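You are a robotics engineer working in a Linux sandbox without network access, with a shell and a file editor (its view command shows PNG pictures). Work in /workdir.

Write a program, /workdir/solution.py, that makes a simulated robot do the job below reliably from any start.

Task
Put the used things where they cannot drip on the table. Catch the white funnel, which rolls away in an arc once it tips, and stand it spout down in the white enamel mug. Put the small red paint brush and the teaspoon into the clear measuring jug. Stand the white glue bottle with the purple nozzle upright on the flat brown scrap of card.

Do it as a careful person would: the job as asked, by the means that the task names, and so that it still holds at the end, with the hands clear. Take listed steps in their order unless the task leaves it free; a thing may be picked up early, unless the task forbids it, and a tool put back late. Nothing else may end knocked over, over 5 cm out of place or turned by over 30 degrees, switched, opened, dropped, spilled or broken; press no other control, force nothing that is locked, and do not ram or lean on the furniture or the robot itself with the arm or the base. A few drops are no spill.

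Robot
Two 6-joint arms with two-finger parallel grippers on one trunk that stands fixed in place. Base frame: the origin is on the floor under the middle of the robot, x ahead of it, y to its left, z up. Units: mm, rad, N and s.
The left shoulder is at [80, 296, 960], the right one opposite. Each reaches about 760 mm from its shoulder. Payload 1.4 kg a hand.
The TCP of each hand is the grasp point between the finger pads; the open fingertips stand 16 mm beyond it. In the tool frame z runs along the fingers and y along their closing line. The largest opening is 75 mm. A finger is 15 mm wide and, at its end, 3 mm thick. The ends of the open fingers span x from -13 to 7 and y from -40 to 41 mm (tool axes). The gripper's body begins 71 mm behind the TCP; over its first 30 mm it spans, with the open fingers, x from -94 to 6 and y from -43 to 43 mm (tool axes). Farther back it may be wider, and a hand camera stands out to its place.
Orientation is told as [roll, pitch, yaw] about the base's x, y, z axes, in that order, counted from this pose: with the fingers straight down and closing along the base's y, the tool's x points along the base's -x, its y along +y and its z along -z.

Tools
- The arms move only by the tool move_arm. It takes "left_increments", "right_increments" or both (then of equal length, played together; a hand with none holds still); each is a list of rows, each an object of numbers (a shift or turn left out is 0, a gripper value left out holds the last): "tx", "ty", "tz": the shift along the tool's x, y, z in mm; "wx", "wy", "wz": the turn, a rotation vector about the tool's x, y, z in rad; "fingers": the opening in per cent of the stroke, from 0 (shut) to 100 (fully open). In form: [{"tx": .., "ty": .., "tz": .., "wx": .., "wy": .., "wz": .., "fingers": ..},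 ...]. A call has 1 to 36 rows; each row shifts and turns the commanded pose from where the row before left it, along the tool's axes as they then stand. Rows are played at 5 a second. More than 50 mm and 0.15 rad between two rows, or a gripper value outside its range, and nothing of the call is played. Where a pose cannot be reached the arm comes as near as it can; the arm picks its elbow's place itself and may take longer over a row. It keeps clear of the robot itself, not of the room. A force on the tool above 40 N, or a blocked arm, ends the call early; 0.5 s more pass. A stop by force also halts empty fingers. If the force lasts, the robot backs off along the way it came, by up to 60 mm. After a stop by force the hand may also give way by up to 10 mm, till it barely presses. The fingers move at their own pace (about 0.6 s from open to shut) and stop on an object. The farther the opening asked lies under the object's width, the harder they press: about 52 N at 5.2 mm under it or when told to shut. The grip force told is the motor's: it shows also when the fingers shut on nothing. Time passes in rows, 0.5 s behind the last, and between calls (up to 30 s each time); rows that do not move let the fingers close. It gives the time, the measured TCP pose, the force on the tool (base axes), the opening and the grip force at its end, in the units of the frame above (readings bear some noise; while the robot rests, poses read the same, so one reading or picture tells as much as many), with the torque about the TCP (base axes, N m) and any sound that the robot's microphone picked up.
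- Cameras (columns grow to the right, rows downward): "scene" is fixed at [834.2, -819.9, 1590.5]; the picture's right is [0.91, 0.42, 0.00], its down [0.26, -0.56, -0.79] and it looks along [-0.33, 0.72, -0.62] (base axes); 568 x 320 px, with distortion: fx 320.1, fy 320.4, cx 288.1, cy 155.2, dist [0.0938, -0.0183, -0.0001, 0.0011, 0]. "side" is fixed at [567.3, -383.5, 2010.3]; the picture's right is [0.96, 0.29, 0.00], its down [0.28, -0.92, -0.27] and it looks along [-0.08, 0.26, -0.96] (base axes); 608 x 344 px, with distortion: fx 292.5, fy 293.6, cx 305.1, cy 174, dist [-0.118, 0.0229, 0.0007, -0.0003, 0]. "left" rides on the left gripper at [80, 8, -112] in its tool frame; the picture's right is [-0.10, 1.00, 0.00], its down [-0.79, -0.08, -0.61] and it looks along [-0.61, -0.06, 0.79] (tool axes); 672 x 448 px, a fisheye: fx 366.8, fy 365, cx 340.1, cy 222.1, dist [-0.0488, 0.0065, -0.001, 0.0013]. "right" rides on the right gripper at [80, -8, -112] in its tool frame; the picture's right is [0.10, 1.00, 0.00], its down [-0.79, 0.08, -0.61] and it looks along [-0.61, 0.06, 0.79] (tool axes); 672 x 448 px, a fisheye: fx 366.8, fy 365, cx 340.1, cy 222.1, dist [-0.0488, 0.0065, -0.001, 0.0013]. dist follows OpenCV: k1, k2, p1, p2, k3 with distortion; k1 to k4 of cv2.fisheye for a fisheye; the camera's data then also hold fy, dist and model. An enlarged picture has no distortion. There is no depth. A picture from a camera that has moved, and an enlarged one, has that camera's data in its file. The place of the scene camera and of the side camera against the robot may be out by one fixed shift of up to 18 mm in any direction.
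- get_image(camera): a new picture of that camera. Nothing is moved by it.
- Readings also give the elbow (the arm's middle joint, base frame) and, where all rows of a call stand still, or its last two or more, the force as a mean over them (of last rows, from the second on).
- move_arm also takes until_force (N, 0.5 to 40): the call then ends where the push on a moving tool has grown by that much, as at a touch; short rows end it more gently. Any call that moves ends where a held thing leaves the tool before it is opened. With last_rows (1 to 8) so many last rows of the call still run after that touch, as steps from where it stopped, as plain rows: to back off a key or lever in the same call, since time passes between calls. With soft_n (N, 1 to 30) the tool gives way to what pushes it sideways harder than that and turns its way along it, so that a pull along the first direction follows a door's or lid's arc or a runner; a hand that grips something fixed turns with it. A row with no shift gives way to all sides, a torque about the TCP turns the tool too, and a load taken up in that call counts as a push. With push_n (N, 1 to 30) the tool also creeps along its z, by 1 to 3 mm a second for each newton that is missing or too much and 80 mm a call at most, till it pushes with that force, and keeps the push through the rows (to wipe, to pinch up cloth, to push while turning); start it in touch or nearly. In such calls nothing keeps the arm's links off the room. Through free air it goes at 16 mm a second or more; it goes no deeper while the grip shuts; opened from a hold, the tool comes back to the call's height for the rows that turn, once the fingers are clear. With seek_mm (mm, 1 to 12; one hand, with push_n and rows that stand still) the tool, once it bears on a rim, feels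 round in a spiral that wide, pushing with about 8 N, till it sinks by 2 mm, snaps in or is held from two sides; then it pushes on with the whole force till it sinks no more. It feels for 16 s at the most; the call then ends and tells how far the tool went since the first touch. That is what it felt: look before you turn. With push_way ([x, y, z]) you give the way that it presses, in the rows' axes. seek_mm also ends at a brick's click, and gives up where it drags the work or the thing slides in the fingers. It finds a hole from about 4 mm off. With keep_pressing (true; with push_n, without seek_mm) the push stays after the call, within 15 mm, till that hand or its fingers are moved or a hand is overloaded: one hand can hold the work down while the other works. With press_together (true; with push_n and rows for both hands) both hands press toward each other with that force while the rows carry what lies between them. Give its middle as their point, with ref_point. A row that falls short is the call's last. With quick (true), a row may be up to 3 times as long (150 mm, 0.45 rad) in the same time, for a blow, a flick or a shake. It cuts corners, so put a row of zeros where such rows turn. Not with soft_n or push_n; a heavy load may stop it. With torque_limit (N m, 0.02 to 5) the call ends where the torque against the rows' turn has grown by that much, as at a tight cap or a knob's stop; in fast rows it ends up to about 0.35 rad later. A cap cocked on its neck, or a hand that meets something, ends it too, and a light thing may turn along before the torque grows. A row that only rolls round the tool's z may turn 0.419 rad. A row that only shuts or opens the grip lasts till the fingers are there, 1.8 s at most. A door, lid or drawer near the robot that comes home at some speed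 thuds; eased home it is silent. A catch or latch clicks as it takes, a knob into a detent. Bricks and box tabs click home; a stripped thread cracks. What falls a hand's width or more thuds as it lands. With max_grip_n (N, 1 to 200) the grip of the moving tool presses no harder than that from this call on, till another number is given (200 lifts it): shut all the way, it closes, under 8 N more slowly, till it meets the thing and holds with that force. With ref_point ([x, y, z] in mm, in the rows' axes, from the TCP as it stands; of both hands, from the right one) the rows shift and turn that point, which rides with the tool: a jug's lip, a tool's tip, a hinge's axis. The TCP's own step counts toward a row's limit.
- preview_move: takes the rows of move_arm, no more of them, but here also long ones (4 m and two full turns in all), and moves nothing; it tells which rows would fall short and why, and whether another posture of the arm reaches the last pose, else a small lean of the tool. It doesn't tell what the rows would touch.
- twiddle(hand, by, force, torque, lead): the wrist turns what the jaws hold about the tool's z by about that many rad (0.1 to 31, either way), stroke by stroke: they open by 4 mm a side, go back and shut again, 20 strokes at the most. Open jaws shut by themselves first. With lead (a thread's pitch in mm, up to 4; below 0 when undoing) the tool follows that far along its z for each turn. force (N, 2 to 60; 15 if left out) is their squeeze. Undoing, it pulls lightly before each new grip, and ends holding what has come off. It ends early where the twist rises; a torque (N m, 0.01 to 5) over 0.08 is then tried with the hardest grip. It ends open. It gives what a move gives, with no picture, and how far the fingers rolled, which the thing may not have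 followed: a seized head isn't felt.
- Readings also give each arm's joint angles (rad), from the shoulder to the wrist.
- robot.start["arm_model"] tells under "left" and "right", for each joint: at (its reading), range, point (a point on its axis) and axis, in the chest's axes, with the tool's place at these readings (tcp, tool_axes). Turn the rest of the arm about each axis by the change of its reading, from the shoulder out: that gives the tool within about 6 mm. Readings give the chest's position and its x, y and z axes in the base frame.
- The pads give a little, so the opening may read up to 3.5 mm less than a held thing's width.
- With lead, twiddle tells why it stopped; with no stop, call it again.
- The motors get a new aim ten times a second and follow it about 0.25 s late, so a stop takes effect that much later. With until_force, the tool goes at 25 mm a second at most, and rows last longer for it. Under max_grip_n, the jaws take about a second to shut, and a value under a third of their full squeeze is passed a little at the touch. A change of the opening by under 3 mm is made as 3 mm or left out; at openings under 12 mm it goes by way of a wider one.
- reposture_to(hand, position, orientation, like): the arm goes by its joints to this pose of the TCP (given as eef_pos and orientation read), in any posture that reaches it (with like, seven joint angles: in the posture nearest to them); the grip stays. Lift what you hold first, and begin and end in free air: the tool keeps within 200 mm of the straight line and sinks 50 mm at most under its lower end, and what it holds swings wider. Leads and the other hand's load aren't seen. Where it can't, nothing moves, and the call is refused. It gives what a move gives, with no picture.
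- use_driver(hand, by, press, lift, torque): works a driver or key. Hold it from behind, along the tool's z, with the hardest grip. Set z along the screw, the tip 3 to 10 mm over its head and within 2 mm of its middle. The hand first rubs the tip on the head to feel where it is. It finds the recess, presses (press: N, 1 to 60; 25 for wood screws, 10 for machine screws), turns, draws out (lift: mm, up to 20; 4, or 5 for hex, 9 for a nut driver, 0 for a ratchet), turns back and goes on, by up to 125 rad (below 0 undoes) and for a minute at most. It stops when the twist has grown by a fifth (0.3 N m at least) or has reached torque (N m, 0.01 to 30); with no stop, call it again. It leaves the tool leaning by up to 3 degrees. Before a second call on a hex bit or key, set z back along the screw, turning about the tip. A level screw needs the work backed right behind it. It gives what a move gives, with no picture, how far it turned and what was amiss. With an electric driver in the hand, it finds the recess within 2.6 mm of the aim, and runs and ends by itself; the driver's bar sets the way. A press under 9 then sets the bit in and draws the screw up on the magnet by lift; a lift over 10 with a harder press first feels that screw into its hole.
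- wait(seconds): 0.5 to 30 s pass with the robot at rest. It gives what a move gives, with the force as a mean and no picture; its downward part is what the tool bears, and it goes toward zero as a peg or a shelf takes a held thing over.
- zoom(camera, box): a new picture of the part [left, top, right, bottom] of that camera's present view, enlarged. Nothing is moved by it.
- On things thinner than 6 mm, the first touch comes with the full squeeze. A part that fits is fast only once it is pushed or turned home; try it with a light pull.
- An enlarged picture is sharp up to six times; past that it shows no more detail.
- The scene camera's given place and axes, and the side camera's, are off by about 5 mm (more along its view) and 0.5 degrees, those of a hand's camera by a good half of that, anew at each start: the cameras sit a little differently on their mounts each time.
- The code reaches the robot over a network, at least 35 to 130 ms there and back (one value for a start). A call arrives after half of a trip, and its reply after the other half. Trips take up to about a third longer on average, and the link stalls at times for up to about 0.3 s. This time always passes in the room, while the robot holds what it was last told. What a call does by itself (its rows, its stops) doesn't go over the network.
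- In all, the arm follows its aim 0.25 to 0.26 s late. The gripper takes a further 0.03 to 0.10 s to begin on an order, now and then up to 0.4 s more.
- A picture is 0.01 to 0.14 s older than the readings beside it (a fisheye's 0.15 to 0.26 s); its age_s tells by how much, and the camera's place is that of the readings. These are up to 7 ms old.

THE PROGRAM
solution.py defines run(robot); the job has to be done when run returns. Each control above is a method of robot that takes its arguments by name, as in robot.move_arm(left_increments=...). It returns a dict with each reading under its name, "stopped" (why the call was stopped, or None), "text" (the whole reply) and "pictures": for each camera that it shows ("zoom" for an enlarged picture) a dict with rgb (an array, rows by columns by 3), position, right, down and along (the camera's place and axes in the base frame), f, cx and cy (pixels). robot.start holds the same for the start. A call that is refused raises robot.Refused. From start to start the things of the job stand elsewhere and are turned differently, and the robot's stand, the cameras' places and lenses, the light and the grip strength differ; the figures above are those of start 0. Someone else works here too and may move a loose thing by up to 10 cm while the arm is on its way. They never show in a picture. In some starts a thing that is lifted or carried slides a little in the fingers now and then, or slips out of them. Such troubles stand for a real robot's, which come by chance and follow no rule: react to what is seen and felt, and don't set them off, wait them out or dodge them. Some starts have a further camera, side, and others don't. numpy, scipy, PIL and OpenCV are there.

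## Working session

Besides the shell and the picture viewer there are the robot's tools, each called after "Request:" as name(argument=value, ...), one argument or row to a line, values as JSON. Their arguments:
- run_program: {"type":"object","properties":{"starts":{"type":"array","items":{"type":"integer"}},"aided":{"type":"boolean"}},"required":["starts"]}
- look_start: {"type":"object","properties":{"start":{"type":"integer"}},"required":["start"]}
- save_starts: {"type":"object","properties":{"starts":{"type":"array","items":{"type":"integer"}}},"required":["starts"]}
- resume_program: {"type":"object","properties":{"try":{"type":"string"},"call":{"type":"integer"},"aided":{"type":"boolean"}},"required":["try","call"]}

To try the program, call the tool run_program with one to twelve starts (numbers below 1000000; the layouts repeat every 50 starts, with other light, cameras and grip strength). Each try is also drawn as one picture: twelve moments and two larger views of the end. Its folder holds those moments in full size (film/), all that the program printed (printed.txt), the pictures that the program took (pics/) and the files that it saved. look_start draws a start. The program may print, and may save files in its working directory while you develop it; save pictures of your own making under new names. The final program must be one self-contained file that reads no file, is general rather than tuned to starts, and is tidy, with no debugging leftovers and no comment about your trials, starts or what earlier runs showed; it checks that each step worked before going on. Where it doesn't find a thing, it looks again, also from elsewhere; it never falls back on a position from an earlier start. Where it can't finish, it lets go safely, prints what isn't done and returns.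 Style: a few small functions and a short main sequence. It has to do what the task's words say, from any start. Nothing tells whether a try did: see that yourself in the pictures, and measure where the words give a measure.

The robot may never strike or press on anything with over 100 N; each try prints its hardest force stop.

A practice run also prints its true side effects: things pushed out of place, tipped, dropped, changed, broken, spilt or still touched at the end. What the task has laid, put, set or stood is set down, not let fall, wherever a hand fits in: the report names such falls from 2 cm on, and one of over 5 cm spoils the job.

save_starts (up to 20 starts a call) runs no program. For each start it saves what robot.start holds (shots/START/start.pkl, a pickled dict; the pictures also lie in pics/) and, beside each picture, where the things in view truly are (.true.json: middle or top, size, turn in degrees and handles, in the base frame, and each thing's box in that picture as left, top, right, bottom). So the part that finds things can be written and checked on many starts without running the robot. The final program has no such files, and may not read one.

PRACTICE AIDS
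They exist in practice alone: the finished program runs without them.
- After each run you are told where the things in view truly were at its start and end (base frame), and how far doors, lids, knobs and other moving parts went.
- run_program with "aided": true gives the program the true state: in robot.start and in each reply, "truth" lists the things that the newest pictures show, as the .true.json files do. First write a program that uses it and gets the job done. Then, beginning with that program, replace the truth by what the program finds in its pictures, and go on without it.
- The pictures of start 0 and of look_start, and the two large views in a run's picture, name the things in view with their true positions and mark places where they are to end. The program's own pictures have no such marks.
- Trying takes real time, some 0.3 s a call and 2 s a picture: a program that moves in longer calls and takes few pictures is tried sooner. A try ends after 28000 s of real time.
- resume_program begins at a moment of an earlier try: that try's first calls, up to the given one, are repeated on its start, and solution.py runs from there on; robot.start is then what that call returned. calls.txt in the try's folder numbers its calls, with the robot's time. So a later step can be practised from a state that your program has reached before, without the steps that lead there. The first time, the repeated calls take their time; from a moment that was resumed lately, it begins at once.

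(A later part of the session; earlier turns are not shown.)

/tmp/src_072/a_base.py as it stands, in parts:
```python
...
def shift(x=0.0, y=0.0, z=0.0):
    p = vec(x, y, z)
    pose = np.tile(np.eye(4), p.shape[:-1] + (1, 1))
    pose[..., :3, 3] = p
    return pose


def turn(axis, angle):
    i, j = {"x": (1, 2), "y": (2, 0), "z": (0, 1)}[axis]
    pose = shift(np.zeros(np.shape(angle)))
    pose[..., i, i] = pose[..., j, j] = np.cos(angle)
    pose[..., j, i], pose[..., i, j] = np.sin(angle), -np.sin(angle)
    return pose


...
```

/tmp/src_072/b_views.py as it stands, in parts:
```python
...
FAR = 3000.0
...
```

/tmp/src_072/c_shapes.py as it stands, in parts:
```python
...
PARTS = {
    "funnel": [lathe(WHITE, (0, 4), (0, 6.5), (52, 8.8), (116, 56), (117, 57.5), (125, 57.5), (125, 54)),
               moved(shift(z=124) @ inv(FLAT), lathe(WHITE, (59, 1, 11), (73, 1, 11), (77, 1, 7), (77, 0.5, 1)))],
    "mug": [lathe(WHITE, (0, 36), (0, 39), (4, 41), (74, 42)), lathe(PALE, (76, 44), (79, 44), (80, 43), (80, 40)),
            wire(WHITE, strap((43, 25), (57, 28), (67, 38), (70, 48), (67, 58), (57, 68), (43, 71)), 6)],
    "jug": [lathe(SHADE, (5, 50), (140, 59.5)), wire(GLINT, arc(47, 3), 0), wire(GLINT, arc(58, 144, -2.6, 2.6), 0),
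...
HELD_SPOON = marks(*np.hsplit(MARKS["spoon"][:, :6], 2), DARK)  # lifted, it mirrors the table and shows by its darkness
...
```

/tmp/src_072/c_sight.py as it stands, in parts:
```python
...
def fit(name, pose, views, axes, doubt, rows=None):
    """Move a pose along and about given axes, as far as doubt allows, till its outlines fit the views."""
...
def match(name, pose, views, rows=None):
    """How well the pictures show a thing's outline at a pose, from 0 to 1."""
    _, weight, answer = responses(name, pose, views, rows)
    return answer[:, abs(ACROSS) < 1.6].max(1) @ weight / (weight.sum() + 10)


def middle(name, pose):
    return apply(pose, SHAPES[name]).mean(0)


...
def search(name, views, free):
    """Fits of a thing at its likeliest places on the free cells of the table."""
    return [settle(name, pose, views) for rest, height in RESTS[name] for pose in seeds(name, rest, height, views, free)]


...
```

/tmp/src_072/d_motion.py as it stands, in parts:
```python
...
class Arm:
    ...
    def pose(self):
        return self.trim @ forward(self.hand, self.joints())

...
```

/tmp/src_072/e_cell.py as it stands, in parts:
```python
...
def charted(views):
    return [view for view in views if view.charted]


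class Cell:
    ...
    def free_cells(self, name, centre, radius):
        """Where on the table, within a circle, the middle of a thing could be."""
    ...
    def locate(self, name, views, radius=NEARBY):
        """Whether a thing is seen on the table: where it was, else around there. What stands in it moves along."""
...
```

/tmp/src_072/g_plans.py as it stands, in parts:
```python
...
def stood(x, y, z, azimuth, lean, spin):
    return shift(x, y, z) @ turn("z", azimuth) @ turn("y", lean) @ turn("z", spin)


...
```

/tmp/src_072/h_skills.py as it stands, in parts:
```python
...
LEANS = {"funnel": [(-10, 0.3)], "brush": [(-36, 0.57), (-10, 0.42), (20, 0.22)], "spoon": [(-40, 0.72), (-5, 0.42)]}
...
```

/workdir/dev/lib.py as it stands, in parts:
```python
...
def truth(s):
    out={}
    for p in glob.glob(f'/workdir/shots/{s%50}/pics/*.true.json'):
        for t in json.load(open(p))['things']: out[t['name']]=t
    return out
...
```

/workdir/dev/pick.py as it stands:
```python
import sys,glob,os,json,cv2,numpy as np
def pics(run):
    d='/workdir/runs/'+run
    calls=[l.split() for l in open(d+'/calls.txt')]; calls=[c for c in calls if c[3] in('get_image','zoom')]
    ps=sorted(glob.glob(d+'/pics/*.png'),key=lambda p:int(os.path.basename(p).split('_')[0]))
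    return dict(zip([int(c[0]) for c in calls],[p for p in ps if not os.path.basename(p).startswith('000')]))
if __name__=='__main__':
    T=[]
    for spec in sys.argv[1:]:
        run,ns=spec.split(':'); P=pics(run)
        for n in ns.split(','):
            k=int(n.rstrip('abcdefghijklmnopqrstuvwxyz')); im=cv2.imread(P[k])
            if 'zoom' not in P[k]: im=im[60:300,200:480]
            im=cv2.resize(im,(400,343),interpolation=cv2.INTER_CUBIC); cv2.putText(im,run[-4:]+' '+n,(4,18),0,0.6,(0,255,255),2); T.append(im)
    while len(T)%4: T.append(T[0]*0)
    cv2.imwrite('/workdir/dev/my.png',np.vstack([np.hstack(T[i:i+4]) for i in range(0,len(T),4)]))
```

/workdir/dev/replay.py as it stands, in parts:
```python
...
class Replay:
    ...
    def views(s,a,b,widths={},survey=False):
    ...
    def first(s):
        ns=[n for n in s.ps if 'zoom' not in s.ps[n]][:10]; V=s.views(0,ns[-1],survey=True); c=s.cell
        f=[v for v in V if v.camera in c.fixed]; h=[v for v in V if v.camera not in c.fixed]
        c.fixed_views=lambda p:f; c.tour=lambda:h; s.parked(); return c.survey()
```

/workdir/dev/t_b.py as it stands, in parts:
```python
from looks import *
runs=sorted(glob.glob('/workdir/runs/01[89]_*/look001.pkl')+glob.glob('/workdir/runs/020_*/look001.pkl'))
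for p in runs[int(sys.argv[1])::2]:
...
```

Request:
run_program(
  starts=[433309,433310,433311,433312,433313,433338],
)

```text
start 433309: the program ran to its end; ended at 563 s after 501 calls; force stops 0; side effects: none; picture: runs/075_start433309/film.png
truly, at the start (base frame, mm): funnel middle [570.0, 71.0, 942.0], turned 9.0 degrees; enamel mug middle [580.0, 258.0, 920.0], turned 85.0 degrees; paint brush middle [447.0, -193.0, 887.0], turned -94.0 degrees; measuring jug middle [506.0, -362.0, 952.0], turned -5.0 degrees; teaspoon middle [575.0, -123.0, 887.0], turned -110.0 degrees; glue bottle middle [408.0, 179.0, 967.0], turned 110.0 degrees; scrap card middle [729.0, 140.0, 881.0], turned -90.0 degrees; sanding block middle [480.0, -600.0, 895.0], turned -90.0 degrees
truly, at the end (base frame, mm): funnel middle [592.0, 239.0, 946.0], turned -13.0 degrees; enamel mug middle [580.0, 258.0, 920.0], turned 85.0 degrees; paint brush middle [525.0, -367.0, 970.0], turned 161.0 degrees; measuring jug middle [506.0, -362.0, 952.0], turned -5.0 degrees; teaspoon middle [492.0, -353.0, 940.0], turned -129.0 degrees; glue bottle middle [731.0, 145.0, 970.0], turned -169.0 degrees; scrap card middle [729.0, 140.0, 881.0], turned -90.0 degrees; sanding block middle [480.0, -600.0, 895.0], turned -90.0 degrees
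truly, parts that move: cooler latch turns from 0 (shut) to 90 (open) degrees: -0 at the start, -0 to -0 on the way, -0 at the end; tool case clasp turns from 0 (shut) to 75 (open) degrees: 0 at the start, 0 to 0 on the way, 0 at the end; plain end carrying handle turns from 0 (shut) to 168 (open) degrees: -0 at the start, -0 to -0 on the way, -0 at the end; cooler lid turns from 0 (shut) to 100 (open) degrees: -0 at the start, -0 to -0 on the way, -0 at the end; drain end carrying handle turns from 0 (shut) to 168 (open) degrees: -0 at the start, -0 to -0 on the way, -0 at the end

start 433310: the program ran to its end; ended at 809 s after 761 calls; force stops 0; side effects: none; picture: runs/075_start433310/film.png
truly, at the start (base frame, mm): funnel middle [486.0, 3.0, 942.0], turned 49.0 degrees; enamel mug middle [613.0, 222.0, 920.0], turned 18.0 degrees; paint brush middle [454.0, -468.0, 887.0], turned -108.0 degrees; measuring jug middle [694.0, -340.0, 952.0], turned -176.0 degrees; teaspoon middle [479.0, -172.0, 887.0], turned -171.0 degrees; glue bottle middle [475.0, 204.0, 967.0], turned 129.0 degrees; scrap card middle [729.0, 40.0, 881.0], turned -90.0 degrees; sanding block middle [480.0, -700.0, 895.0], turned -90.0 degrees
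truly, at the end (base frame, mm): funnel middle [605.0, 213.0, 946.0], turned -27.0 degrees; enamel mug middle [613.0, 222.0, 920.0], turned 18.0 degrees; paint brush middle [779.0, -352.0, 970.0], turned 139.0 degrees; measuring jug middle [735.0, -321.0, 952.0], turned 157.0 degrees; teaspoon middle [753.0, -332.0, 935.0], turned -175.0 degrees; glue bottle middle [724.0, 41.0, 970.0], turned 159.0 degrees; scrap card middle [729.0, 40.0, 881.0], turned -90.0 degrees
truly, parts that move: cooler latch turns from 0 (shut) to 90 (open) degrees: -0 at the start, -0 to -0 on the way, -0 at the end; tool case clasp turns from 0 (shut) to 75 (open) degrees: 0 at the start, 0 to 0 on the way, 0 at the end; tool case lid turns from 0 (shut) to 105 (open) degrees: -0 at the start, -0 to -0 on the way, -0 at the end; plain end carrying handle turns from 0 (shut) to 168 (open) degrees: -0 at the start, -0 to -0 on the way, -0 at the end; cooler lid turns from 0 (shut) to 100 (open) degrees: -0 at the start, -0 to -0 on the way, -0 at the end; drain end carrying handle turns from 0 (shut) to 168 (open) degrees: -0 at the start, -0 to -0 on the way, -0 at the end
deliver spoon - no way to move the spoon

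start 433311: the program ran to its end; ended at 533 s after 504 calls; force stops 0; side effects: none; picture: runs/075_start433311/film.png
truly, at the start (base frame, mm): funnel middle [587.0, 40.0, 942.0], turned 94.0 degrees; enamel mug middle [587.0, 210.0, 920.0], turned 65.0 degrees; paint brush middle [432.0, -305.0, 887.0], turned 100.0 degrees; measuring jug middle [599.0, -303.0, 952.0], turned -147.0 degrees; teaspoon middle [551.0, -71.0, 887.0], turned -8.0 degrees; glue bottle middle [477.0, 230.0, 967.0], turned -62.0 degrees; scrap card middle [729.0, 90.0, 881.0], turned -90.0 degrees; sanding block middle [480.0, -650.0, 895.0], turned -90.0 degrees
truly, at the end (base frame, mm): funnel middle [586.0, 188.0, 946.0], turned -48.0 degrees; enamel mug middle [587.0, 210.0, 920.0], turned 65.0 degrees; paint brush middle [647.0, -292.0, 970.0], turned 180.0 degrees; measuring jug middle [599.0, -303.0, 952.0], turned -147.0 degrees; teaspoon middle [616.0, -297.0, 946.0], turned -180.0 degrees; glue bottle middle [728.0, 92.0, 970.0], turned -88.0 degrees; scrap card middle [729.0, 90.0, 881.0], turned -90.0 degrees; sanding block middle [480.0, -650.0, 895.0], turned -90.0 degrees
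truly, parts that move: cooler latch turns from 0 (shut) to 90 (open) degrees: -0 at the start, -0 to -0 on the way, -0 at the end; tool case clasp turns from 0 (shut) to 75 (open) degrees: 0 at the start, 0 to 0 on the way, 0 at the end; plain end carrying handle turns from 0 (shut) to 168 (open) degrees: -0 at the start, -0 to -0 on the way, -0 at the end; tool case lid turns from 0 (shut) to 105 (open) degrees: -0 at the start, -0 to -0 on the way, -0 at the end; drain end carrying handle turns from 0 (shut) to 168 (open) degrees: -0 at the start, -0 to -0 on the way, -0 at the end; cooler lid turns from 0 (shut) to 100 (open) degrees: -0 at the start, -0 to -0 on the way, -0 at the end

start 433312: the program ran to its end; ended at 591 s after 541 calls; force stops 0; side effects: none; picture: runs/075_start433312/film.png
truly, at the start (base frame, mm): funnel middle [527.0, -12.0, 942.0], turned -12.0 degrees; enamel mug middle [433.0, 241.0, 920.0], turned -140.0 degrees; paint brush middle [531.0, -194.0, 887.0], turned 107.0 degrees; measuring jug middle [652.0, -269.0, 952.0], turned -91.0 degrees; teaspoon middle [376.0, -20.0, 887.0], turned -107.0 degrees; glue bottle middle [364.0, 489.0, 967.0], turned 90.0 degrees; scrap card middle [679.0, 190.0, 881.0], turned -90.0 degrees; sanding block middle [430.0, -550.0, 895.0], turned -90.0 degrees
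truly, at the end (base frame, mm): funnel middle [453.0, 252.0, 946.0], turned 11.0 degrees; enamel mug middle [433.0, 241.0, 920.0], turned -140.0 degrees; paint brush middle [688.0, -254.0, 970.0], turned -179.0 degrees; measuring jug middle [652.0, -269.0, 952.0], turned -91.0 degrees; teaspoon middle [649.0, -249.0, 942.0], turned 178.0 degrees; glue bottle middle [678.0, 191.0, 970.0], turned 15.0 degrees; scrap card middle [679.0, 190.0, 881.0], turned -90.0 degrees; sanding block middle [430.0, -550.0, 895.0], turned -90.0 degrees
truly, parts that move: cooler latch turns from 0 (shut) to 90 (open) degrees: -0 at the start, -0 to -0 on the way, -0 at the end; tool case clasp turns from 0 (shut) to 75 (open) degrees: 0 at the start, 0 to 0 on the way, 0 at the end; cooler lid turns from 0 (shut) to 100 (open) degrees: -0 at the start, -0 to -0 on the way, -0 at the end; drain end carrying handle turns from 0 (shut) to 168 (open) degrees: -0 at the start, -0 to -0 on the way, -0 at the end

start 433313: the program ran to its end; ended at 584 s after 566 calls; force stops 0; side effects: none; picture: runs/075_start433313/film.png
truly, at the start (base frame, mm): funnel middle [576.0, 73.0, 942.0], turned -169.0 degrees; enamel mug middle [573.0, 238.0, 920.0], turned 19.0 degrees; paint brush middle [442.0, -291.0, 887.0], turned 44.0 degrees; measuring jug middle [677.0, -280.0, 952.0], turned 138.0 degrees; teaspoon middle [539.0, -92.0, 887.0], turned -60.0 degrees; glue bottle middle [414.0, 223.0, 967.0], turned -15.0 degrees; scrap card middle [729.0, 90.0, 881.0], turned -90.0 degrees; sanding block middle [480.0, -650.0, 895.0], turned -90.0 degrees
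truly, at the end (base frame, mm): funnel middle [553.0, 216.0, 946.0], turned -127.0 degrees; enamel mug middle [573.0, 238.0, 920.0], turned 19.0 degrees; paint brush middle [726.0, -296.0, 971.0], turned -178.0 degrees; measuring jug middle [676.0, -281.0, 952.0], turned 139.0 degrees; teaspoon middle [696.0, -299.0, 947.0], turned -171.0 degrees; glue bottle middle [727.0, 93.0, 970.0], turned -18.0 degrees; scrap card middle [729.0, 90.0, 881.0], turned -90.0 degrees
truly, parts that move: cooler latch turns from 0 (shut) to 90 (open) degrees: -0 at the start, -0 to -0 on the way, -0 at the end; tool case clasp turns from 0 (shut) to 75 (open) degrees: 0 at the start, 0 to 0 on the way, 0 at the end; plain end carrying handle turns from 0 (shut) to 168 (open) degrees: -0 at the start, -0 to -0 on the way, -0 at the end; tool case lid turns from 0 (shut) to 105 (open) degrees: -0 at the start, -0 to -0 on the way, -0 at the end; cooler lid turns from 0 (shut) to 100 (open) degrees: -0 at the start, -0 to -0 on the way, -0 at the end; drain end carrying handle turns from 0 (shut) to 168 (open) degrees: -0 at the start, -0 to -0 on the way, -0 at the end

start 433338: the program ran to its end; ended at 1559 s after 1303 calls; force stops 0; side effects: none; picture: runs/075_start433338/film.png
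truly, at the start (base frame, mm): funnel middle [576.0, 60.0, 942.0], turned -137.0 degrees; enamel mug middle [567.0, 325.0, 920.0], turned -2.0 degrees; paint brush middle [431.0, -246.0, 887.0], turned -66.0 degrees; measuring jug middle [705.0, -151.0, 952.0], turned 89.0 degrees; teaspoon middle [437.0, -72.0, 887.0], turned -73.0 degrees; glue bottle middle [451.0, 462.0, 967.0], turned -129.0 degrees; scrap card middle [729.0, 190.0, 881.0], turned -90.0 degrees; sanding block middle [480.0, -550.0, 895.0], turned -90.0 degrees
truly, at the end (base frame, mm): funnel middle [548.0, 317.0, 946.0], turned -115.0 degrees; enamel mug middle [567.0, 325.0, 920.0], turned -3.0 degrees; paint brush middle [741.0, -169.0, 970.0], turned 176.0 degrees; measuring jug middle [705.0, -151.0, 952.0], turned 89.0 degrees; teaspoon middle [683.0, -156.0, 947.0], turned -68.0 degrees; glue bottle middle [734.0, 190.0, 970.0], turned 174.0 degrees; scrap card middle [729.0, 190.0, 881.0], turned -90.0 degrees; sanding block middle [480.0, -550.0, 895.0], turned -90.0 degrees
truly, parts that move: cooler latch turns from 0 (shut) to 90 (open) degrees: -0 at the start, -0 to -0 on the way, -0 at the end; tool case clasp turns from 0 (shut) to 75 (open) degrees: 0 at the start, 0 to 0 on the way, 0 at the end; drain end carrying handle turns from 0 (shut) to 168 (open) degrees: -0 at the start, -0 to -0 on the way, -0 at the end; plain end carrying handle turns from 0 (shut) to 168 (open) degrees: -0 at the start, -0 to -0 on the way, -0 at the end; dial turns from 0 (shut) to 355 (open) degrees: 0 at the start, 0 to 0 on the way, 0 at the end; cooler lid turns from 0 (shut) to 100 (open) degrees: -0 at the start, -0 to -0 on the way, -0 at the end
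deliver brush - the brush has moved
deliver spoon - the right arm stopped: stopped in row 5 (right hand): the held thing left the tool; the commanded pose is now the measured one
deliver spoon - the spoon has moved
deliver spoon - no way to move the spoon
deliver spoon - no way to move the spoon
deliver spoon - something is in the way of the right arm
deliver spoon - something is in the way of the right arm
deliver spoon - something is in the way of the right arm
deliver spoon - the spoon has moved
deliver spoon - the spoon has moved
deliver spoon - the spoon has moved
deliver spoon - the spoon has moved
deliver spoon - the spoon has moved
deliver spoon - the spoon has moved
deliver spoon - the spoon has moved
deliver spoon - the fingers missed the spoon
deliver spoon - the fingers missed the spoon
deliver spoon - the spoon has moved
deliver spoon - the fingers missed the spoon
deliver spoon - the spoon has moved
deliver spoon - the spoon has moved
deliver spoon - the spoon has moved
deliver spoon - the fingers missed the spoon
deliver spoon - the fingers missed the spoon
Not done: the spoon is not in its place.
```

```bash
cd /workdir/dev; cat > seq.py <<'E'
import sys
L=[l.split() for l in open('/workdir/runs/%s/calls.txt'%sys.argv[1])]; a,b=int(sys.argv[2]),int(sys.argv[3])
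out=[];prev=None
for c in L[a-1:b]:
    k={'move_arm':'M','wait':'w','get_image':'i','zoom':'z','reposture_to':'R'}[c[3]]
    if k=='M' and prev!='M': out.append(' %s@%.0f:'%(c[0],float(c[1])))
    if k=='w' and prev=='M': out.append('[%s]'%c[0])
    out.append(k); prev=k
print(''.join(out).replace('wiwi','L').replace('z'*12,'Z'))
E
python seq.py 075_start433338 300 760; echo; python seq.py 075_start433310 230 690
```

```text
zz 302@387:MMMMMMM[309]LZ 325@415:MM[327]Lzz 333@425:MM[335]Lzz 341@431:MMMMMM[347]Lzz 353@446:MMM[356]Lzzz 363@455:MMMMMMMMZ 383@478:M[384]wi 386@482:M[387]wi 389@488:M[390]wi 392@495:M[393]wi 395@498:M[396]wi 398@506:MM[400]wi 402@517:M[403]wi 405@523:M[406]wi 408@530:M[409]wi 411@533:M[412]wi 414@540:M[415]LZ 431@565:MM[433]Lz 438@574:MM[440]Lz 445@585:MMMM[449]LZ 465@600:MM[467]Lzz 473@611:MMMMMMMM[481]LZ 497@632:MM[499]Lzz 505@642:MMMMMMMMM[514]LZ 530@674:MM[532]Lzz 538@690:M[539]Lzz 545@695:MMMMMMMMMM[555]LZ 571@726:MM[573]Lzz 579@742:M[580]Lzz 586@746:MMMMMMMMMM[596]LZ 612@769:MM[614]Lzz 620@785:MM[622]Lzz 628@791:MMMMMMMMMM[638]LZ 654@814:MM[656]Lzz 662@829:MMMM[666]LZ 682@852:MM[684]Lz 689@861:MMM[692]Lz 697@873:MMMM[701]LZ 717@897:MM[719]Lz 724@905:MM[726]Lz 731@916:MMMM[735]LZ 751@939:MM[753]Lz 758@948:MMM

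 230@277:MMMMMM[236]LzzLZzz 260@304:MM[262]Lzz 268@312:M[269]Lzz 275@316:MMMMMMMM[283]Lzz 289@335:MM[291]Lzz 297@340:MMM[300]Lzz 306@347:MMMMMMM[313]LZzz 331@370:MM[333]Lzz 339@380:MM[341]Lzz 347@386:MMMMMM[353]Lzz 359@404:MMM[362]Lzzz 369@412:MM[371]Lzzz 378@420:MM[380]Lzzz 387@425:MMMMMMMMMMM[398]LzzLZZzzzz 436@466:M[437]wi 439@471:M[440]wi 442@476:M[443]wi 445@483:M[446]wi 448@486:M[449]wi 451@493:MM[453]wi 455@505:M[456]wi 458@511:M[459]wi 461@517:M[462]wi 464@521:M[465]wi 467@528:M[468]LZzz 486@554:MM[488]Lzz 494@563:MMMMMMMMM[503]LZzz 521@600:MM[523]Lzz 529@608:M[530]Lzz 536@619:MMMMMMMM[544]Lzz 550@636:MM[552]Lzzz 559@641:MM[561]Lzzz 568@646:MMMMMMM[575]LZzz 593@667:MM[595]Lzz 601@676:M[602]Lzz 608@680:MMMMMM[614]Lzz 620@694:MMM[623]Lzzz 630@703:MMMMMMMMMM[640]LzzLZzzLZzz 682@746:MM[684]Lzz 690@753:M
```

View /workdir/runs/075_start433338/film.png

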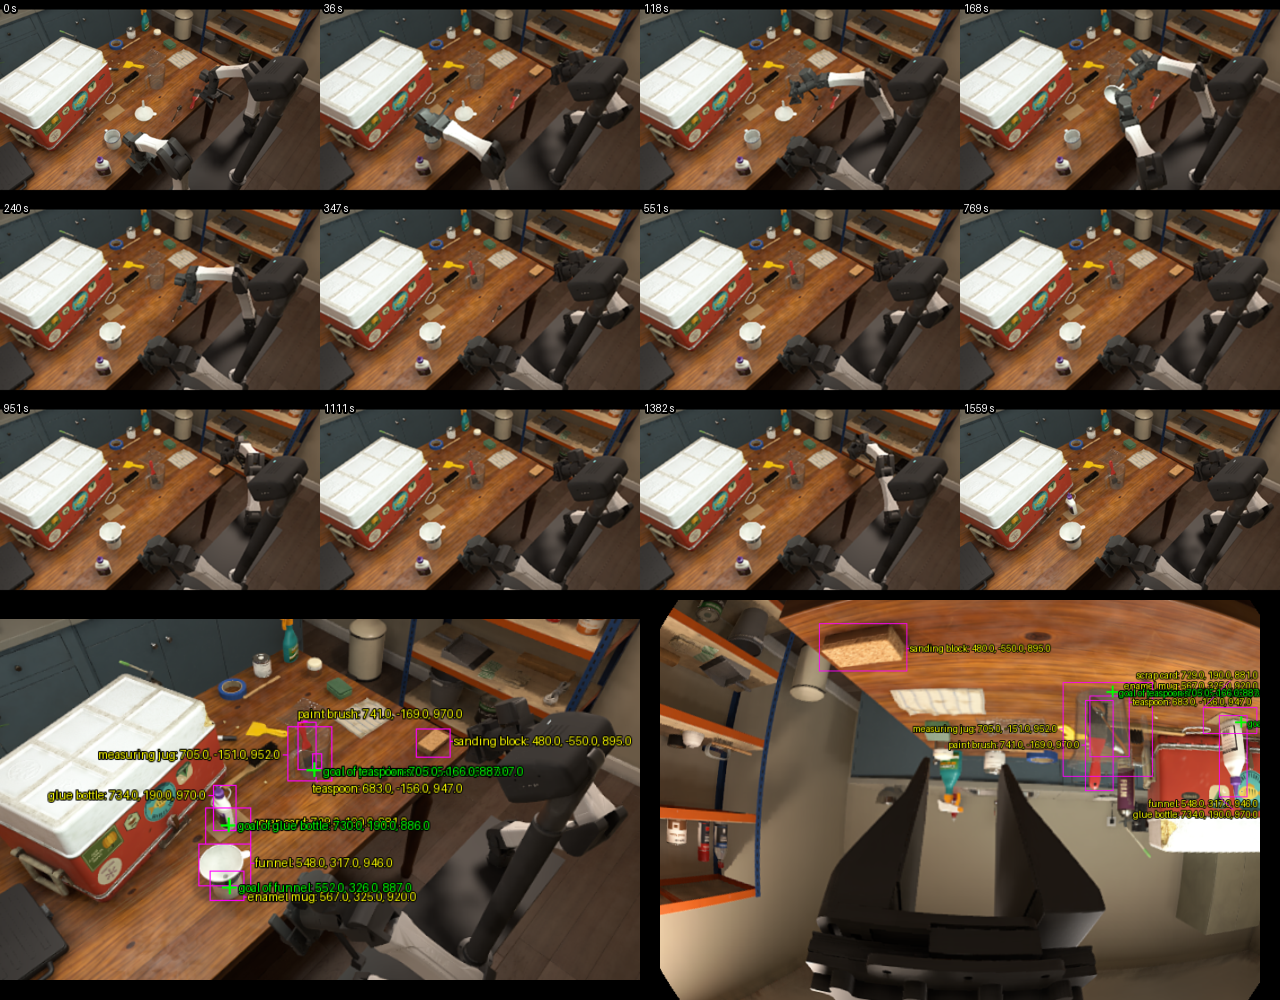

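Request:
save_starts(
  starts=[433338,433310],
)

```text
shots/433338: start.pkl, pics/000_scene.true.json, pics/000_right.true.json, pics/000_left.true.json, pics/000_side.true.json
shots/433310: start.pkl, pics/000_scene.true.json, pics/000_right.true.json, pics/000_left.true.json, pics/000_side.true.json
```

```bash
cd /workdir; cat src/c_sight.py
```

```text
# ---------------------------------------------------------------- fitting and finding things

Fit = namedtuple("Fit", "match pose")
SURE, SEEN = 0.5, 0.38  # matches that need no second thought, and that count as found at all
STEP = 0.75
ACROSS = np.arange(-28, 29) * STEP  # where the colours are sampled across an outline
LOGS = np.log(np.arange(256, dtype=np.float32) + 14)


def outline(name, pose, view, rows):
    """The marks that the view shows on the thing's outline, in the base frame."""
    rows = moved(pose, rows)
    rays = rows[:, :3] - view.pose[:3, 3]
    rays /= norm(rays)[:, None]
    facing = (rays * rows[:, 3:6]).sum(1)
    rows[:, 3:6] -= facing[:, None] * rays
    rows = rows[np.argsort(abs(facing))[:np.count_nonzero(abs(facing) < 0.15)]]
    pixels, depth = view.project(rows[:, :3])
    rows = rows[sample(view.clear, *pixels.T[:, None])[0] * (depth > 30) > np.maximum(depth, 0)] if len(rows) else rows
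    if not len(rows):
        return rows
    pixels, depth = view.project(rows[:, :3] + 4.5 * rows[:, 3:6])
    size = np.median(depth) / view.lens[0, 0]
    apart = cKDTree(view.project(apply(pose, SHAPES[name]))[0]).query(pixels)[0] * size
    outer = np.nonzero((apart > 3.3) | (rows[:, 9] > 0))[0]
    return rows[outer[np.unique(np.c_[pixels * size / 4, rows[:, 9]].round()[outer], axis=0, return_index=True)[1]]]


def responses(name, pose, views, rows=None):
    """Marks on the outlines, their weights, and how much like an outline the pictures look across each."""
    found = [(np.zeros((0, 10)), np.zeros(0), np.zeros((0, len(ACROSS))))]
    for view in views:
        if not view.shows(apply(pose, SHAPES[name][::25])):
            continue
        own = outline(name, pose, view, MARKS[name] if rows is None else rows)
        if len(own):
            pixels, depth = view.project(own[:, None, :3] + ACROSS[:, None] * own[:, None, 3:6])
            u, v = np.moveaxis(pixels, -1, 0)
            tone = np.einsum("nsc,nc->ns", LOGS[sample(view.rgb, u, v)], own[:, 6:9])
            sharp = view.lens[0, 0] / np.median(depth)
            sigma = max(0.8, 1 / sharp) / STEP
            answer = np.where(own[:, 9:] > 0, -2 * sigma ** 2 * gaussian_filter1d(tone, sigma, order=2),
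                              -2.5 * sigma * gaussian_filter1d(tone, sigma, order=1))
            seen = minimum_filter1d(sample(view.clear, u, v) > depth, 7)
            found.append((own, seen[:, len(ACROSS) // 2] * np.clip(sharp, 0.4, 2), answer / (1 + abs(answer)) * seen))
    return [np.concatenate(column) for column in zip(*found)]


def fit(name, pose, views, axes, doubt, rows=None):
    """Move a pose along and about given axes, as far as doubt allows, till its outlines fit the views."""
    total, doubt = np.zeros(6), np.array(doubt, float)
    for width in (4, 2, 0.7):
        now = axes @ from_six(total)
        own, weight, answer = responses(name, now @ inv(axes) @ pose, views, rows)
        if weight.sum() < 5:
            return Fit(0.0, pose)
        own, table = moved(inv(now), own), gaussian_filter1d(np.maximum(answer, -0.1), width / STEP) * np.sqrt(1 + width)
        lever, table = np.hstack([own[:, 3:6], np.cross(own[:, :3], own[:, 3:6])]) / STEP, table.astype(np.float32)

        def merit(x):
            u = x @ lever.T + len(ACROSS) // 2
            found = sample(table, u, np.broadcast_to(np.arange(len(own)), u.shape)) @ weight / (weight.sum() + 20)
            return found - 0.006 * (((x + total) / (doubt + 1e-9)) ** 2).sum(1)

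        sigma = doubt * min(1, 3 * width / doubt[:3].max())
        starts = RNG.normal(size=(150, 6)) * sigma * np.linspace(0, 1.3, 150)[:, None]
        total += evolve(merit, starts, sigma / 3, 7, 60, 8, 0.72)[0]
    pose = axes @ from_six(total) @ inv(axes) @ pose
    return Fit(match(name, pose, views, rows), pose)


def match(name, pose, views, rows=None):
    """How well the pictures show a thing's outline at a pose, from 0 to 1."""
    _, weight, answer = responses(name, pose, views, rows)
    return answer[:, abs(ACROSS) < 1.6].max(1) @ weight / (weight.sum() + 10)


def middle(name, pose):
    return apply(pose, SHAPES[name]).mean(0)


def best(fits):
    return max(fits, key=lambda found: found[0])


def upright(pose):
    return abs(pose[2, 2]) > 0.97


def landed(name, pose):
    """A thing's pose once it has come straight down onto the table."""
    return shift(z=TABLE - apply(pose, SHAPES[name])[:, 2].min()) @ pose


def displacement(name, pose, views, sags=(0,)):
    """By which shift the views show a thing, or its first part, away from a pose. The slim spoon is easily mistaken."""
    for sag in sags:
        found = best(fit(name, shift(z=-sag) @ pose, views, shift(), (7, 7, 4, 0, 0, 0), rows)
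                     for rows in (MARKS[name], PARTS[name][0]))
        if found.match > (SURE if name == "spoon" else SEEN):
            return found._replace(pose=found.pose @ inv(pose))
    return Fit(0.0, shift())


def fit_resting(name, pose, views):
    for doubt in (9, 3):
        spin = 0 if upright(pose) and name != "bottle" else doubt / 45
        found = fit(name, pose, views, shift(*middle(name, pose)), (doubt, doubt, 0, 0, 0, spin))
        pose = found.pose
    return found


def best_spin(name, pose, views):
    """An upright thing turned so that its last part, the one that isn't round, fits best."""
    poses = pose @ turn("z", np.arange(36) * np.pi / 18)
    scores = [match(name, spun, views, PARTS[name][-1]) for spun in poses]
    return poses[gaussian_filter1d(scores, 0.7, mode="wrap").argmax()]


def settle(name, pose, views):
    """A thing on the table fitted from a rough place; if it stands, its turn is found too."""
    for _ in range(2 * upright(pose)):
        pose = fit_resting(name, best_spin(name, pose, views), views).pose
    return fit_resting(name, pose, views)


def relief(views, colour, z):
    """The views' common picture of the level plane at height z: what stands out there in a colour."""
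    total, weights = np.zeros(PLAN_SIZE[::-1], np.float32), 1
    for view in views:
        weight = view.weight(z)
        if weight.any():
            tone = cv2.LUT(view.plan(view.rgb, z), LOGS) @ colour.astype(np.float32)
            detail = band(np.maximum(tone, np.median(tone[weight > 0]) - 1), weight, 1, 12)
            total, weights = total + weight * detail / (1.5 + abs(detail)), weights + weight
    return total / weights


def stencil(rows):
    """A filter that answers to these marks of a level section, centred on the origin."""
    image = np.zeros((141, 141), np.float32)
    for offset, edge, line in ((-2.5, 1, -1), (0, 0, 2), (2.5, -1, -1)):
        place = np.round((rows[:, :2] + offset * (1 + rows[:, 9:]) * rows[:, 3:5]) / CELL).astype(int) + 70
        np.add.at(image, tuple(place.T), np.where(rows[:, 9] > 0, line, edge))
    return blur(image, 1)


def seeds(name, rest, height, views, free, count=3):
    """Likely poses of a thing that rests in one way on the free cells; each quarter of its section has to show."""
    rows = moved(rest, MARKS[name])
    rows = thinned(rows[(abs(rows[:, 2] - height) < 6) & (abs(rows[:, 5]) < 0.35)] * [1, 1, 0, *[1] * 7], 3)
    quarter = 2 * (rows[:, 0] > np.median(rows[:, 0])) + (rows[:, 1] > 0)
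    colours, tint = np.unique(rows[:, 6:9], axis=0, return_inverse=True)
    images = [relief(views, colour, TABLE + height) for colour in colours]

    def answer(yaw, part):
        return sum(cv2.filter2D(images[k], -1, stencil(moved(turn("z", yaw), rows[part & (tint == k)])))
                   for k in np.unique(tint[part])) / part.sum()

    peaks, yaws = np.full(free.shape, -1.0), np.zeros(free.shape)
    for yaw in np.arange(1 if upright(rest) else 48) * np.pi / 24:
        score = np.min([answer(yaw, quarter == k) for k in range(4)], 0)
        better = free & (score > peaks)
        peaks[better], yaws[better] = score[better], yaw
    for _ in range(count):
        row, column = np.unravel_index(peaks.argmax(), peaks.shape)
        cv2.circle(peaks, (int(column), int(row)), 20, -1, -1)
        yield on_table(*cells_to_points(row, column, 0)[:2], yaws[row, column]) @ rest


def search(name, views, free):
    """Fits of a thing at its likeliest places on the free cells of the table."""
    return [settle(name, pose, views) for rest, height in RESTS[name] for pose in seeds(name, rest, height, views, free)]


def front_edge(views):
    """The x at which the table begins: there its wood rises out of the dark floor."""
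    tone = sum(view.weight() * view.plan(view.rgb)[..., 0] for view in views).sum(1)
    tone /= sum(view.weight() for view in views).sum(1) + 1
    return AREA[0] + CELL * gaussian_filter1d(tone, 2, order=1)[:130].argmax()


def built_up(views):
    """Cells taken by large things that stand along the back of the table."""
    covered = (sum(view.weight() * (0.55 - wood(view)) for view in views) > 0).astype(np.uint8)
    covered = cv2.morphologyEx(cv2.morphologyEx(covered, cv2.MORPH_CLOSE, disc(9)), cv2.MORPH_OPEN, disc(25))
    labels = cv2.connectedComponents(covered)[1]
    behind = np.isin(labels, labels[-30:][covered[-30:] > 0]).astype(np.uint8)
    return cv2.erode(cv2.dilate(behind, disc(75)), disc(55)) > 0
```

```bash
cd /workdir/dev; export OMP_NUM_THREADS=1; cat > t_338.py <<'E'
from replay import *
R=Replay('075_start433338'); c=R.cell; V0=R.first()
for n in PARTS:
    if n!='block': c.locate(n,V0)
print({n:np.round(middle(n,p)) for n,p in c.things.items()})
c.things['funnel']=c.things['mug']@shift(z=7); c.done={'funnel'}
c.things.pop('brush'); c.things.pop('spoon')
V=charted(R.views(371,413,survey=True)); print(len(V),[v.camera for v in V])
def inj(name,views):
    home=c.things['jug']
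    poses=[home@turn("z",az)@stood(x,0,5,0,lean,0) for az in np.arange(12)*np.pi/6 for x,lean in LEANS[name]]
    F=sorted((fit(name,p,views,p@shift(z=80),(9,9,4,0.12,0.12,0.4)) for p in poses),key=lambda f:-f.match)
    for f in F[:5]: print(name,'%.2f'%f.match,np.round(middle(name,f.pose)),np.round(f.pose[:3,2],2), 'dark %.2f'%match(name,f.pose,views,HELD_SPOON) if name=='spoon' else '')
    return F[0]
c.things['brush']=inj('brush',V).pose; c.done.add('brush')
inj('spoon',V)
place,before=c.first_seen['spoon']
for f in search('spoon',V,c.free_cells('spoon',0,FAR)): print('stray %.2f before %.2f'%(f.match,match('spoon',f.pose,before)),np.round(middle('spoon',f.pose)),np.round(f.pose[:3,2],2))
V2=charted(R.views(415,430))
for f in search('spoon',V2,c.free_cells('spoon',0,FAR)): print('stray2 %.2f before %.2f'%(f.match,match('spoon',f.pose,before)),np.round(middle('spoon',f.pose)),np.round(f.pose[:3,2],2))
E
python t_338.py & python pick.py 075_start433338:360,361,362,359,373,374,379,380,436,437,471,472; wait
```

```text
{'block': array([ 472., -552.,  909.]), 'funnel': array([582.,  63., 917.]), 'mug': array([563., 322., 921.]), 'jug': array([ 702., -156.,  958.]), 'bottle': array([455., 460., 955.]), 'brush': array([ 429., -251.,  887.]), 'spoon': array([440., -88., 887.]), 'card': array([730., 187., 882.])}
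22 ['side', 'side', 'side', 'side', 'side', 'side', 'scene', 'scene', 'scene', 'scene', 'scene', 'scene', 'left', 'left', 'left', 'left', 'left', 'right', 'right', 'right', 'right', 'right']
brush 0.51 [ 738. -173.  965.] [ 0.25 -0.02  0.97] 
brush 0.51 [ 738. -173.  964.] [ 0.25 -0.02  0.97] 
brush 0.51 [ 739. -174.  964.] [ 0.25 -0.03  0.97] 
brush 0.50 [ 738. -173.  962.] [ 0.23 -0.01  0.97] 
brush 0.50 [ 740. -173.  965.] [ 0.25 -0.02  0.97] 
spoon 0.31 [ 707. -166.  923.] [-0.45  0.44  0.77] dark 0.34
spoon 0.31 [ 719. -162.  938.] [0.08 0.54 0.84] dark 0.36
spoon 0.30 [ 707. -171.  943.] [-0.31  0.38  0.87] dark 0.35
spoon 0.29 [ 726. -167.  935.] [0.24 0.37 0.9 ] dark 0.34
spoon 0.29 [ 714. -178.  939.] [-0.15 -0.42  0.89] dark 0.33
stray 0.32 before 0.33 [ 779. -528.  887.] [-0.99  0.15  0.  ]
stray 0.25 before 0.23 [ 434. -505.  887.] [0.08 1.   0.  ]
stray 0.35 before 0.35 [ 775. -413.  887.] [-0.99  0.11  0.  ]
stray 0.51 before 0.46 [ 552. -653.  887.] [-0.98  0.18  0.07]
stray 0.44 before 0.33 [ 511. -654.  887.] [-0.98  0.2   0.07]
stray 0.21 before 0.21 [ 437. -491.  887.] [0.03 1.   0.07]
stray2 0.34 before 0.34 [835.   7. 887.] [0.14 0.99 0.  ]
stray2 0.26 before 0.23 [817. -63. 887.] [ 0.07 -1.    0.  ]
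stray2 0.40 before 0.33 [ 779. -529.  887.] [-0.99  0.14  0.  ]
stray2 0.53 before 0.40 [ 675. -656.  887.] [-0.98  0.21  0.07]
stray2 0.28 before 0.23 [823.   4. 887.] [-0.16  0.98  0.07]
stray2 0.46 before 0.39 [ 543. -653.  887.] [0.98 0.17 0.07]
```

View /workdir/dev/my.png

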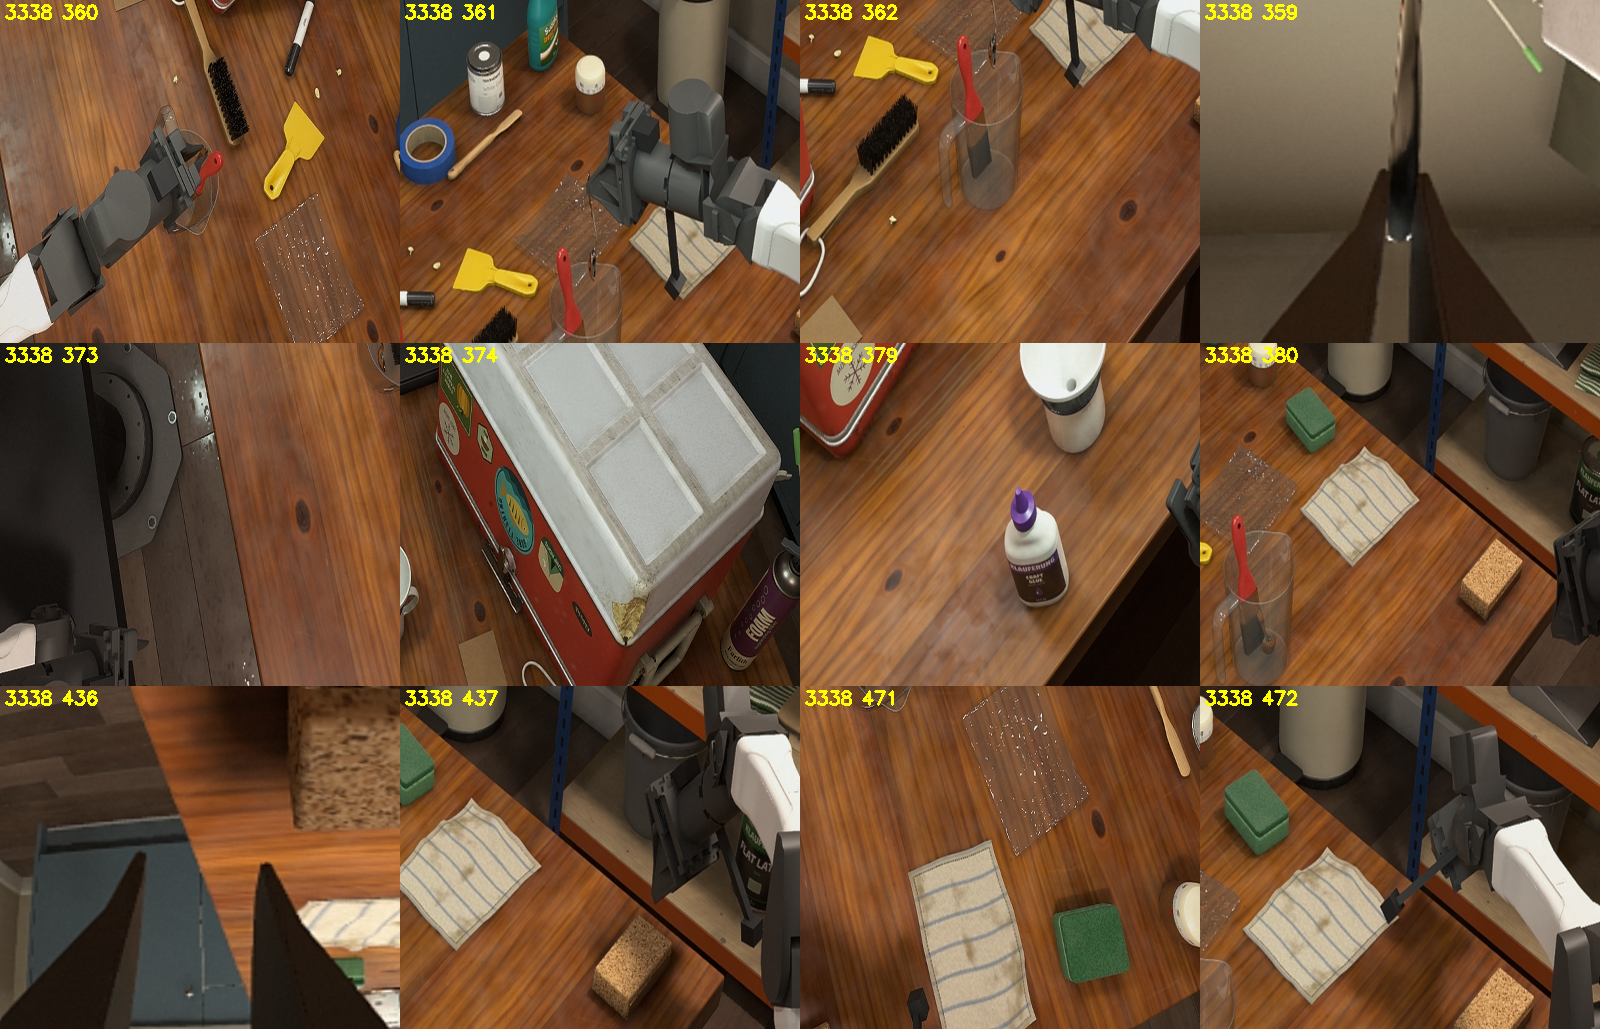

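```bash
cd /workdir/dev; export OMP_NUM_THREADS=1; grep -n "CELL =\|PLAN_SIZE =\|def wood" -A0 ../src/*.py; grep -n "def wood" -A8 ../src/b_views.py; grep -n "def weight" -A10 ../src/b_views.py; head -30 looks.py; python - <<'E'
from lib import *
import collections
print(collections.Counter((truth(s)['scrap card']['centre'][0],truth(s)['scrap card']['centre'][1]) for s in range(50)))
print([s for s in range(50) if truth(s)['scrap card']['centre'][1]>180])
E
ls ../runs/*/look001.pkl | wc -l; ls ../runs/*/look001.pkl | sed 's/..\/runs\///; s/\/look001.pkl//' | tr '\n' ' '
```

```text
../src/b_views.py:5:CELL = 1.5  # mm per pixel of a plan, which is a picture of a level plane: rows along x, columns along y
../src/b_views.py:6:PLAN_SIZE = (int((AREA[3] - AREA[2]) / CELL), int((AREA[1] - AREA[0]) / CELL))
--
../src/b_views.py:103:def wood(view):
103:def wood(view):
104-    """Where on the table the view shows the colour of its wood."""
105-    r, g, b = cv2.split(view.rgb.astype(np.float32))
106-    mask = (r > 45) & (r < 252) & (r - b > 0.17 * r) & (g > 0.42 * r) & (g < 0.88 * r) & (g > 1.06 * b)
107-    return view.plan(mask.astype(np.float32))
108-
109-
110-def warmth(view):
111-    """Log of red minus blue, which glare leaves unchanged."""
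82:    def weight(self, z=TABLE):
83-        """How well each cell of that plane is seen: 0 where hidden or seen too flat."""
84-        x, y, height = self.pose[:3, 3] - [AREA[0], AREA[2], z]
85-        dx = np.arange(PLAN_SIZE[1], dtype=np.float32)[:, None] * CELL - np.float32(x)
86-        dy = np.arange(PLAN_SIZE[0], dtype=np.float32) * CELL - np.float32(y)
87-        steep = height / np.sqrt(dx * dx + dy * dy + height * height)
88-        ahead = dx * self.pose[0, 2] + dy * self.pose[1, 2] > height * self.pose[2, 2]
89-        return (np.clip(3 * steep - 1.1, 0, 1) * ahead * (self.plan(self.clear, z) > 0.99 * FAR)).astype(np.float32)
90-
91-
92-def spiral(count):
from lib import *
def read(run,n):
    d=pickle.load(open('/workdir/runs/%s/look%03d.pkl'%(run,n),'rb')); V=[]
    for x in d['views']:
        x=dict(x); x['rgb']=cv2.imdecode(x.pop('jpg'),1); x['clear']=cv2.imdecode(x.pop('png'),-1).astype(np.float32); V.append(mk(x))
    d['views']=V
    if d['built'] is not None: d['built']=np.unpackbits(d['built'])[:PLAN_SIZE[0]*PLAN_SIZE[1]].reshape(PLAN_SIZE[::-1])>0
    return d
if __name__=='__main__':
    out=[]
    for n in map(int,sys.argv[2].split(',')):
        d=read(sys.argv[1],n); cams=sys.argv[3].split(',') if len(sys.argv)>3 else None
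        for v in d['views']:
            if cams and v.camera not in cams: continue
            im=np.ascontiguousarray(v.rgb)
            if len(sys.argv)>4:
                for name in sys.argv[4].split(','):
                    a=[a for a in d['arms'].values() if a['thing']==name]; P=a[0]['pose']@inv(a[0]['hold']) if a else d['things'][name]
                    for q in v.project(outline(name,P,v,MARKS[name])[:,:3])[0]: cv2.circle(im,tuple(map(int,np.round(q))),1,(0,255,0),-1)
            im=cv2.resize(im,(600,345),interpolation=cv2.INTER_AREA); cv2.putText(im,'%d %s'%(n,v.camera),(5,18),0,0.6,(255,255,0),2); out.append(im)
    save('/tmp/a.png',sheet(out[:12],3))
Counter({(729.0, 140.0): 12, (729.0, 40.0): 11, (729.0, 90.0): 9, (679.0, 90.0): 7, (679.0, 190.0): 4, (679.0, 140.0): 3, (729.0, 190.0): 2, (729.0, 240.0): 1, (729.0, -60.0): 1})
[12, 16, 20, 25, 26, 32, 38]
110
017_start10 017_start20 017_start23 017_start24 017_start29 017_start42 018_start1 018_start10 018_start15 018_start24 018_start29 018_start3 018_start42 018_start8 019_start1 019_start13 019_start17 019_start22 019_start26 019_start27 019_start31 019_start36 019_start41 019_start45 019_start49 019_start7 020_start17 020_start26 020_start31 020_start36 020_start49 020_start7 021_start11 021_start12 021_start2 021_start5 021_start6 021_start9 022_start104 022_start116 022_start118 022_start119 022_start121 022_start128 025_start114 025_start120 025_start123 025_start125 025_start130 025_start132 025_start133 025_start134 027_start135 027_start137 027_start138 027_start139 027_start140 027_start184 028_start143 028_start144 028_start146 028_start147 028_start148 028_start150 029_start201 029_start203 029_start208 029_start210 029_start213 029_start215 029_start222 029_start224 030_start226 030_start227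 030_start229 030_start231 030_start236 030_start241 030_start242 030_start245 031_start242 032_start242 033_start250 033_start251 033_start252 033_start255 033_start256 033_start257 038_start304 038_start311 038_start328 038_start339 038_start6116 038_start6117 045_start404 045_start410 045_start417 045_start428 045_start431 045_start442 046_start319 046_start328 046_start388 046_start6117 062_start6157 067_start6171 071_start6159 071_start6164 071_start6184 071_start6190 
```

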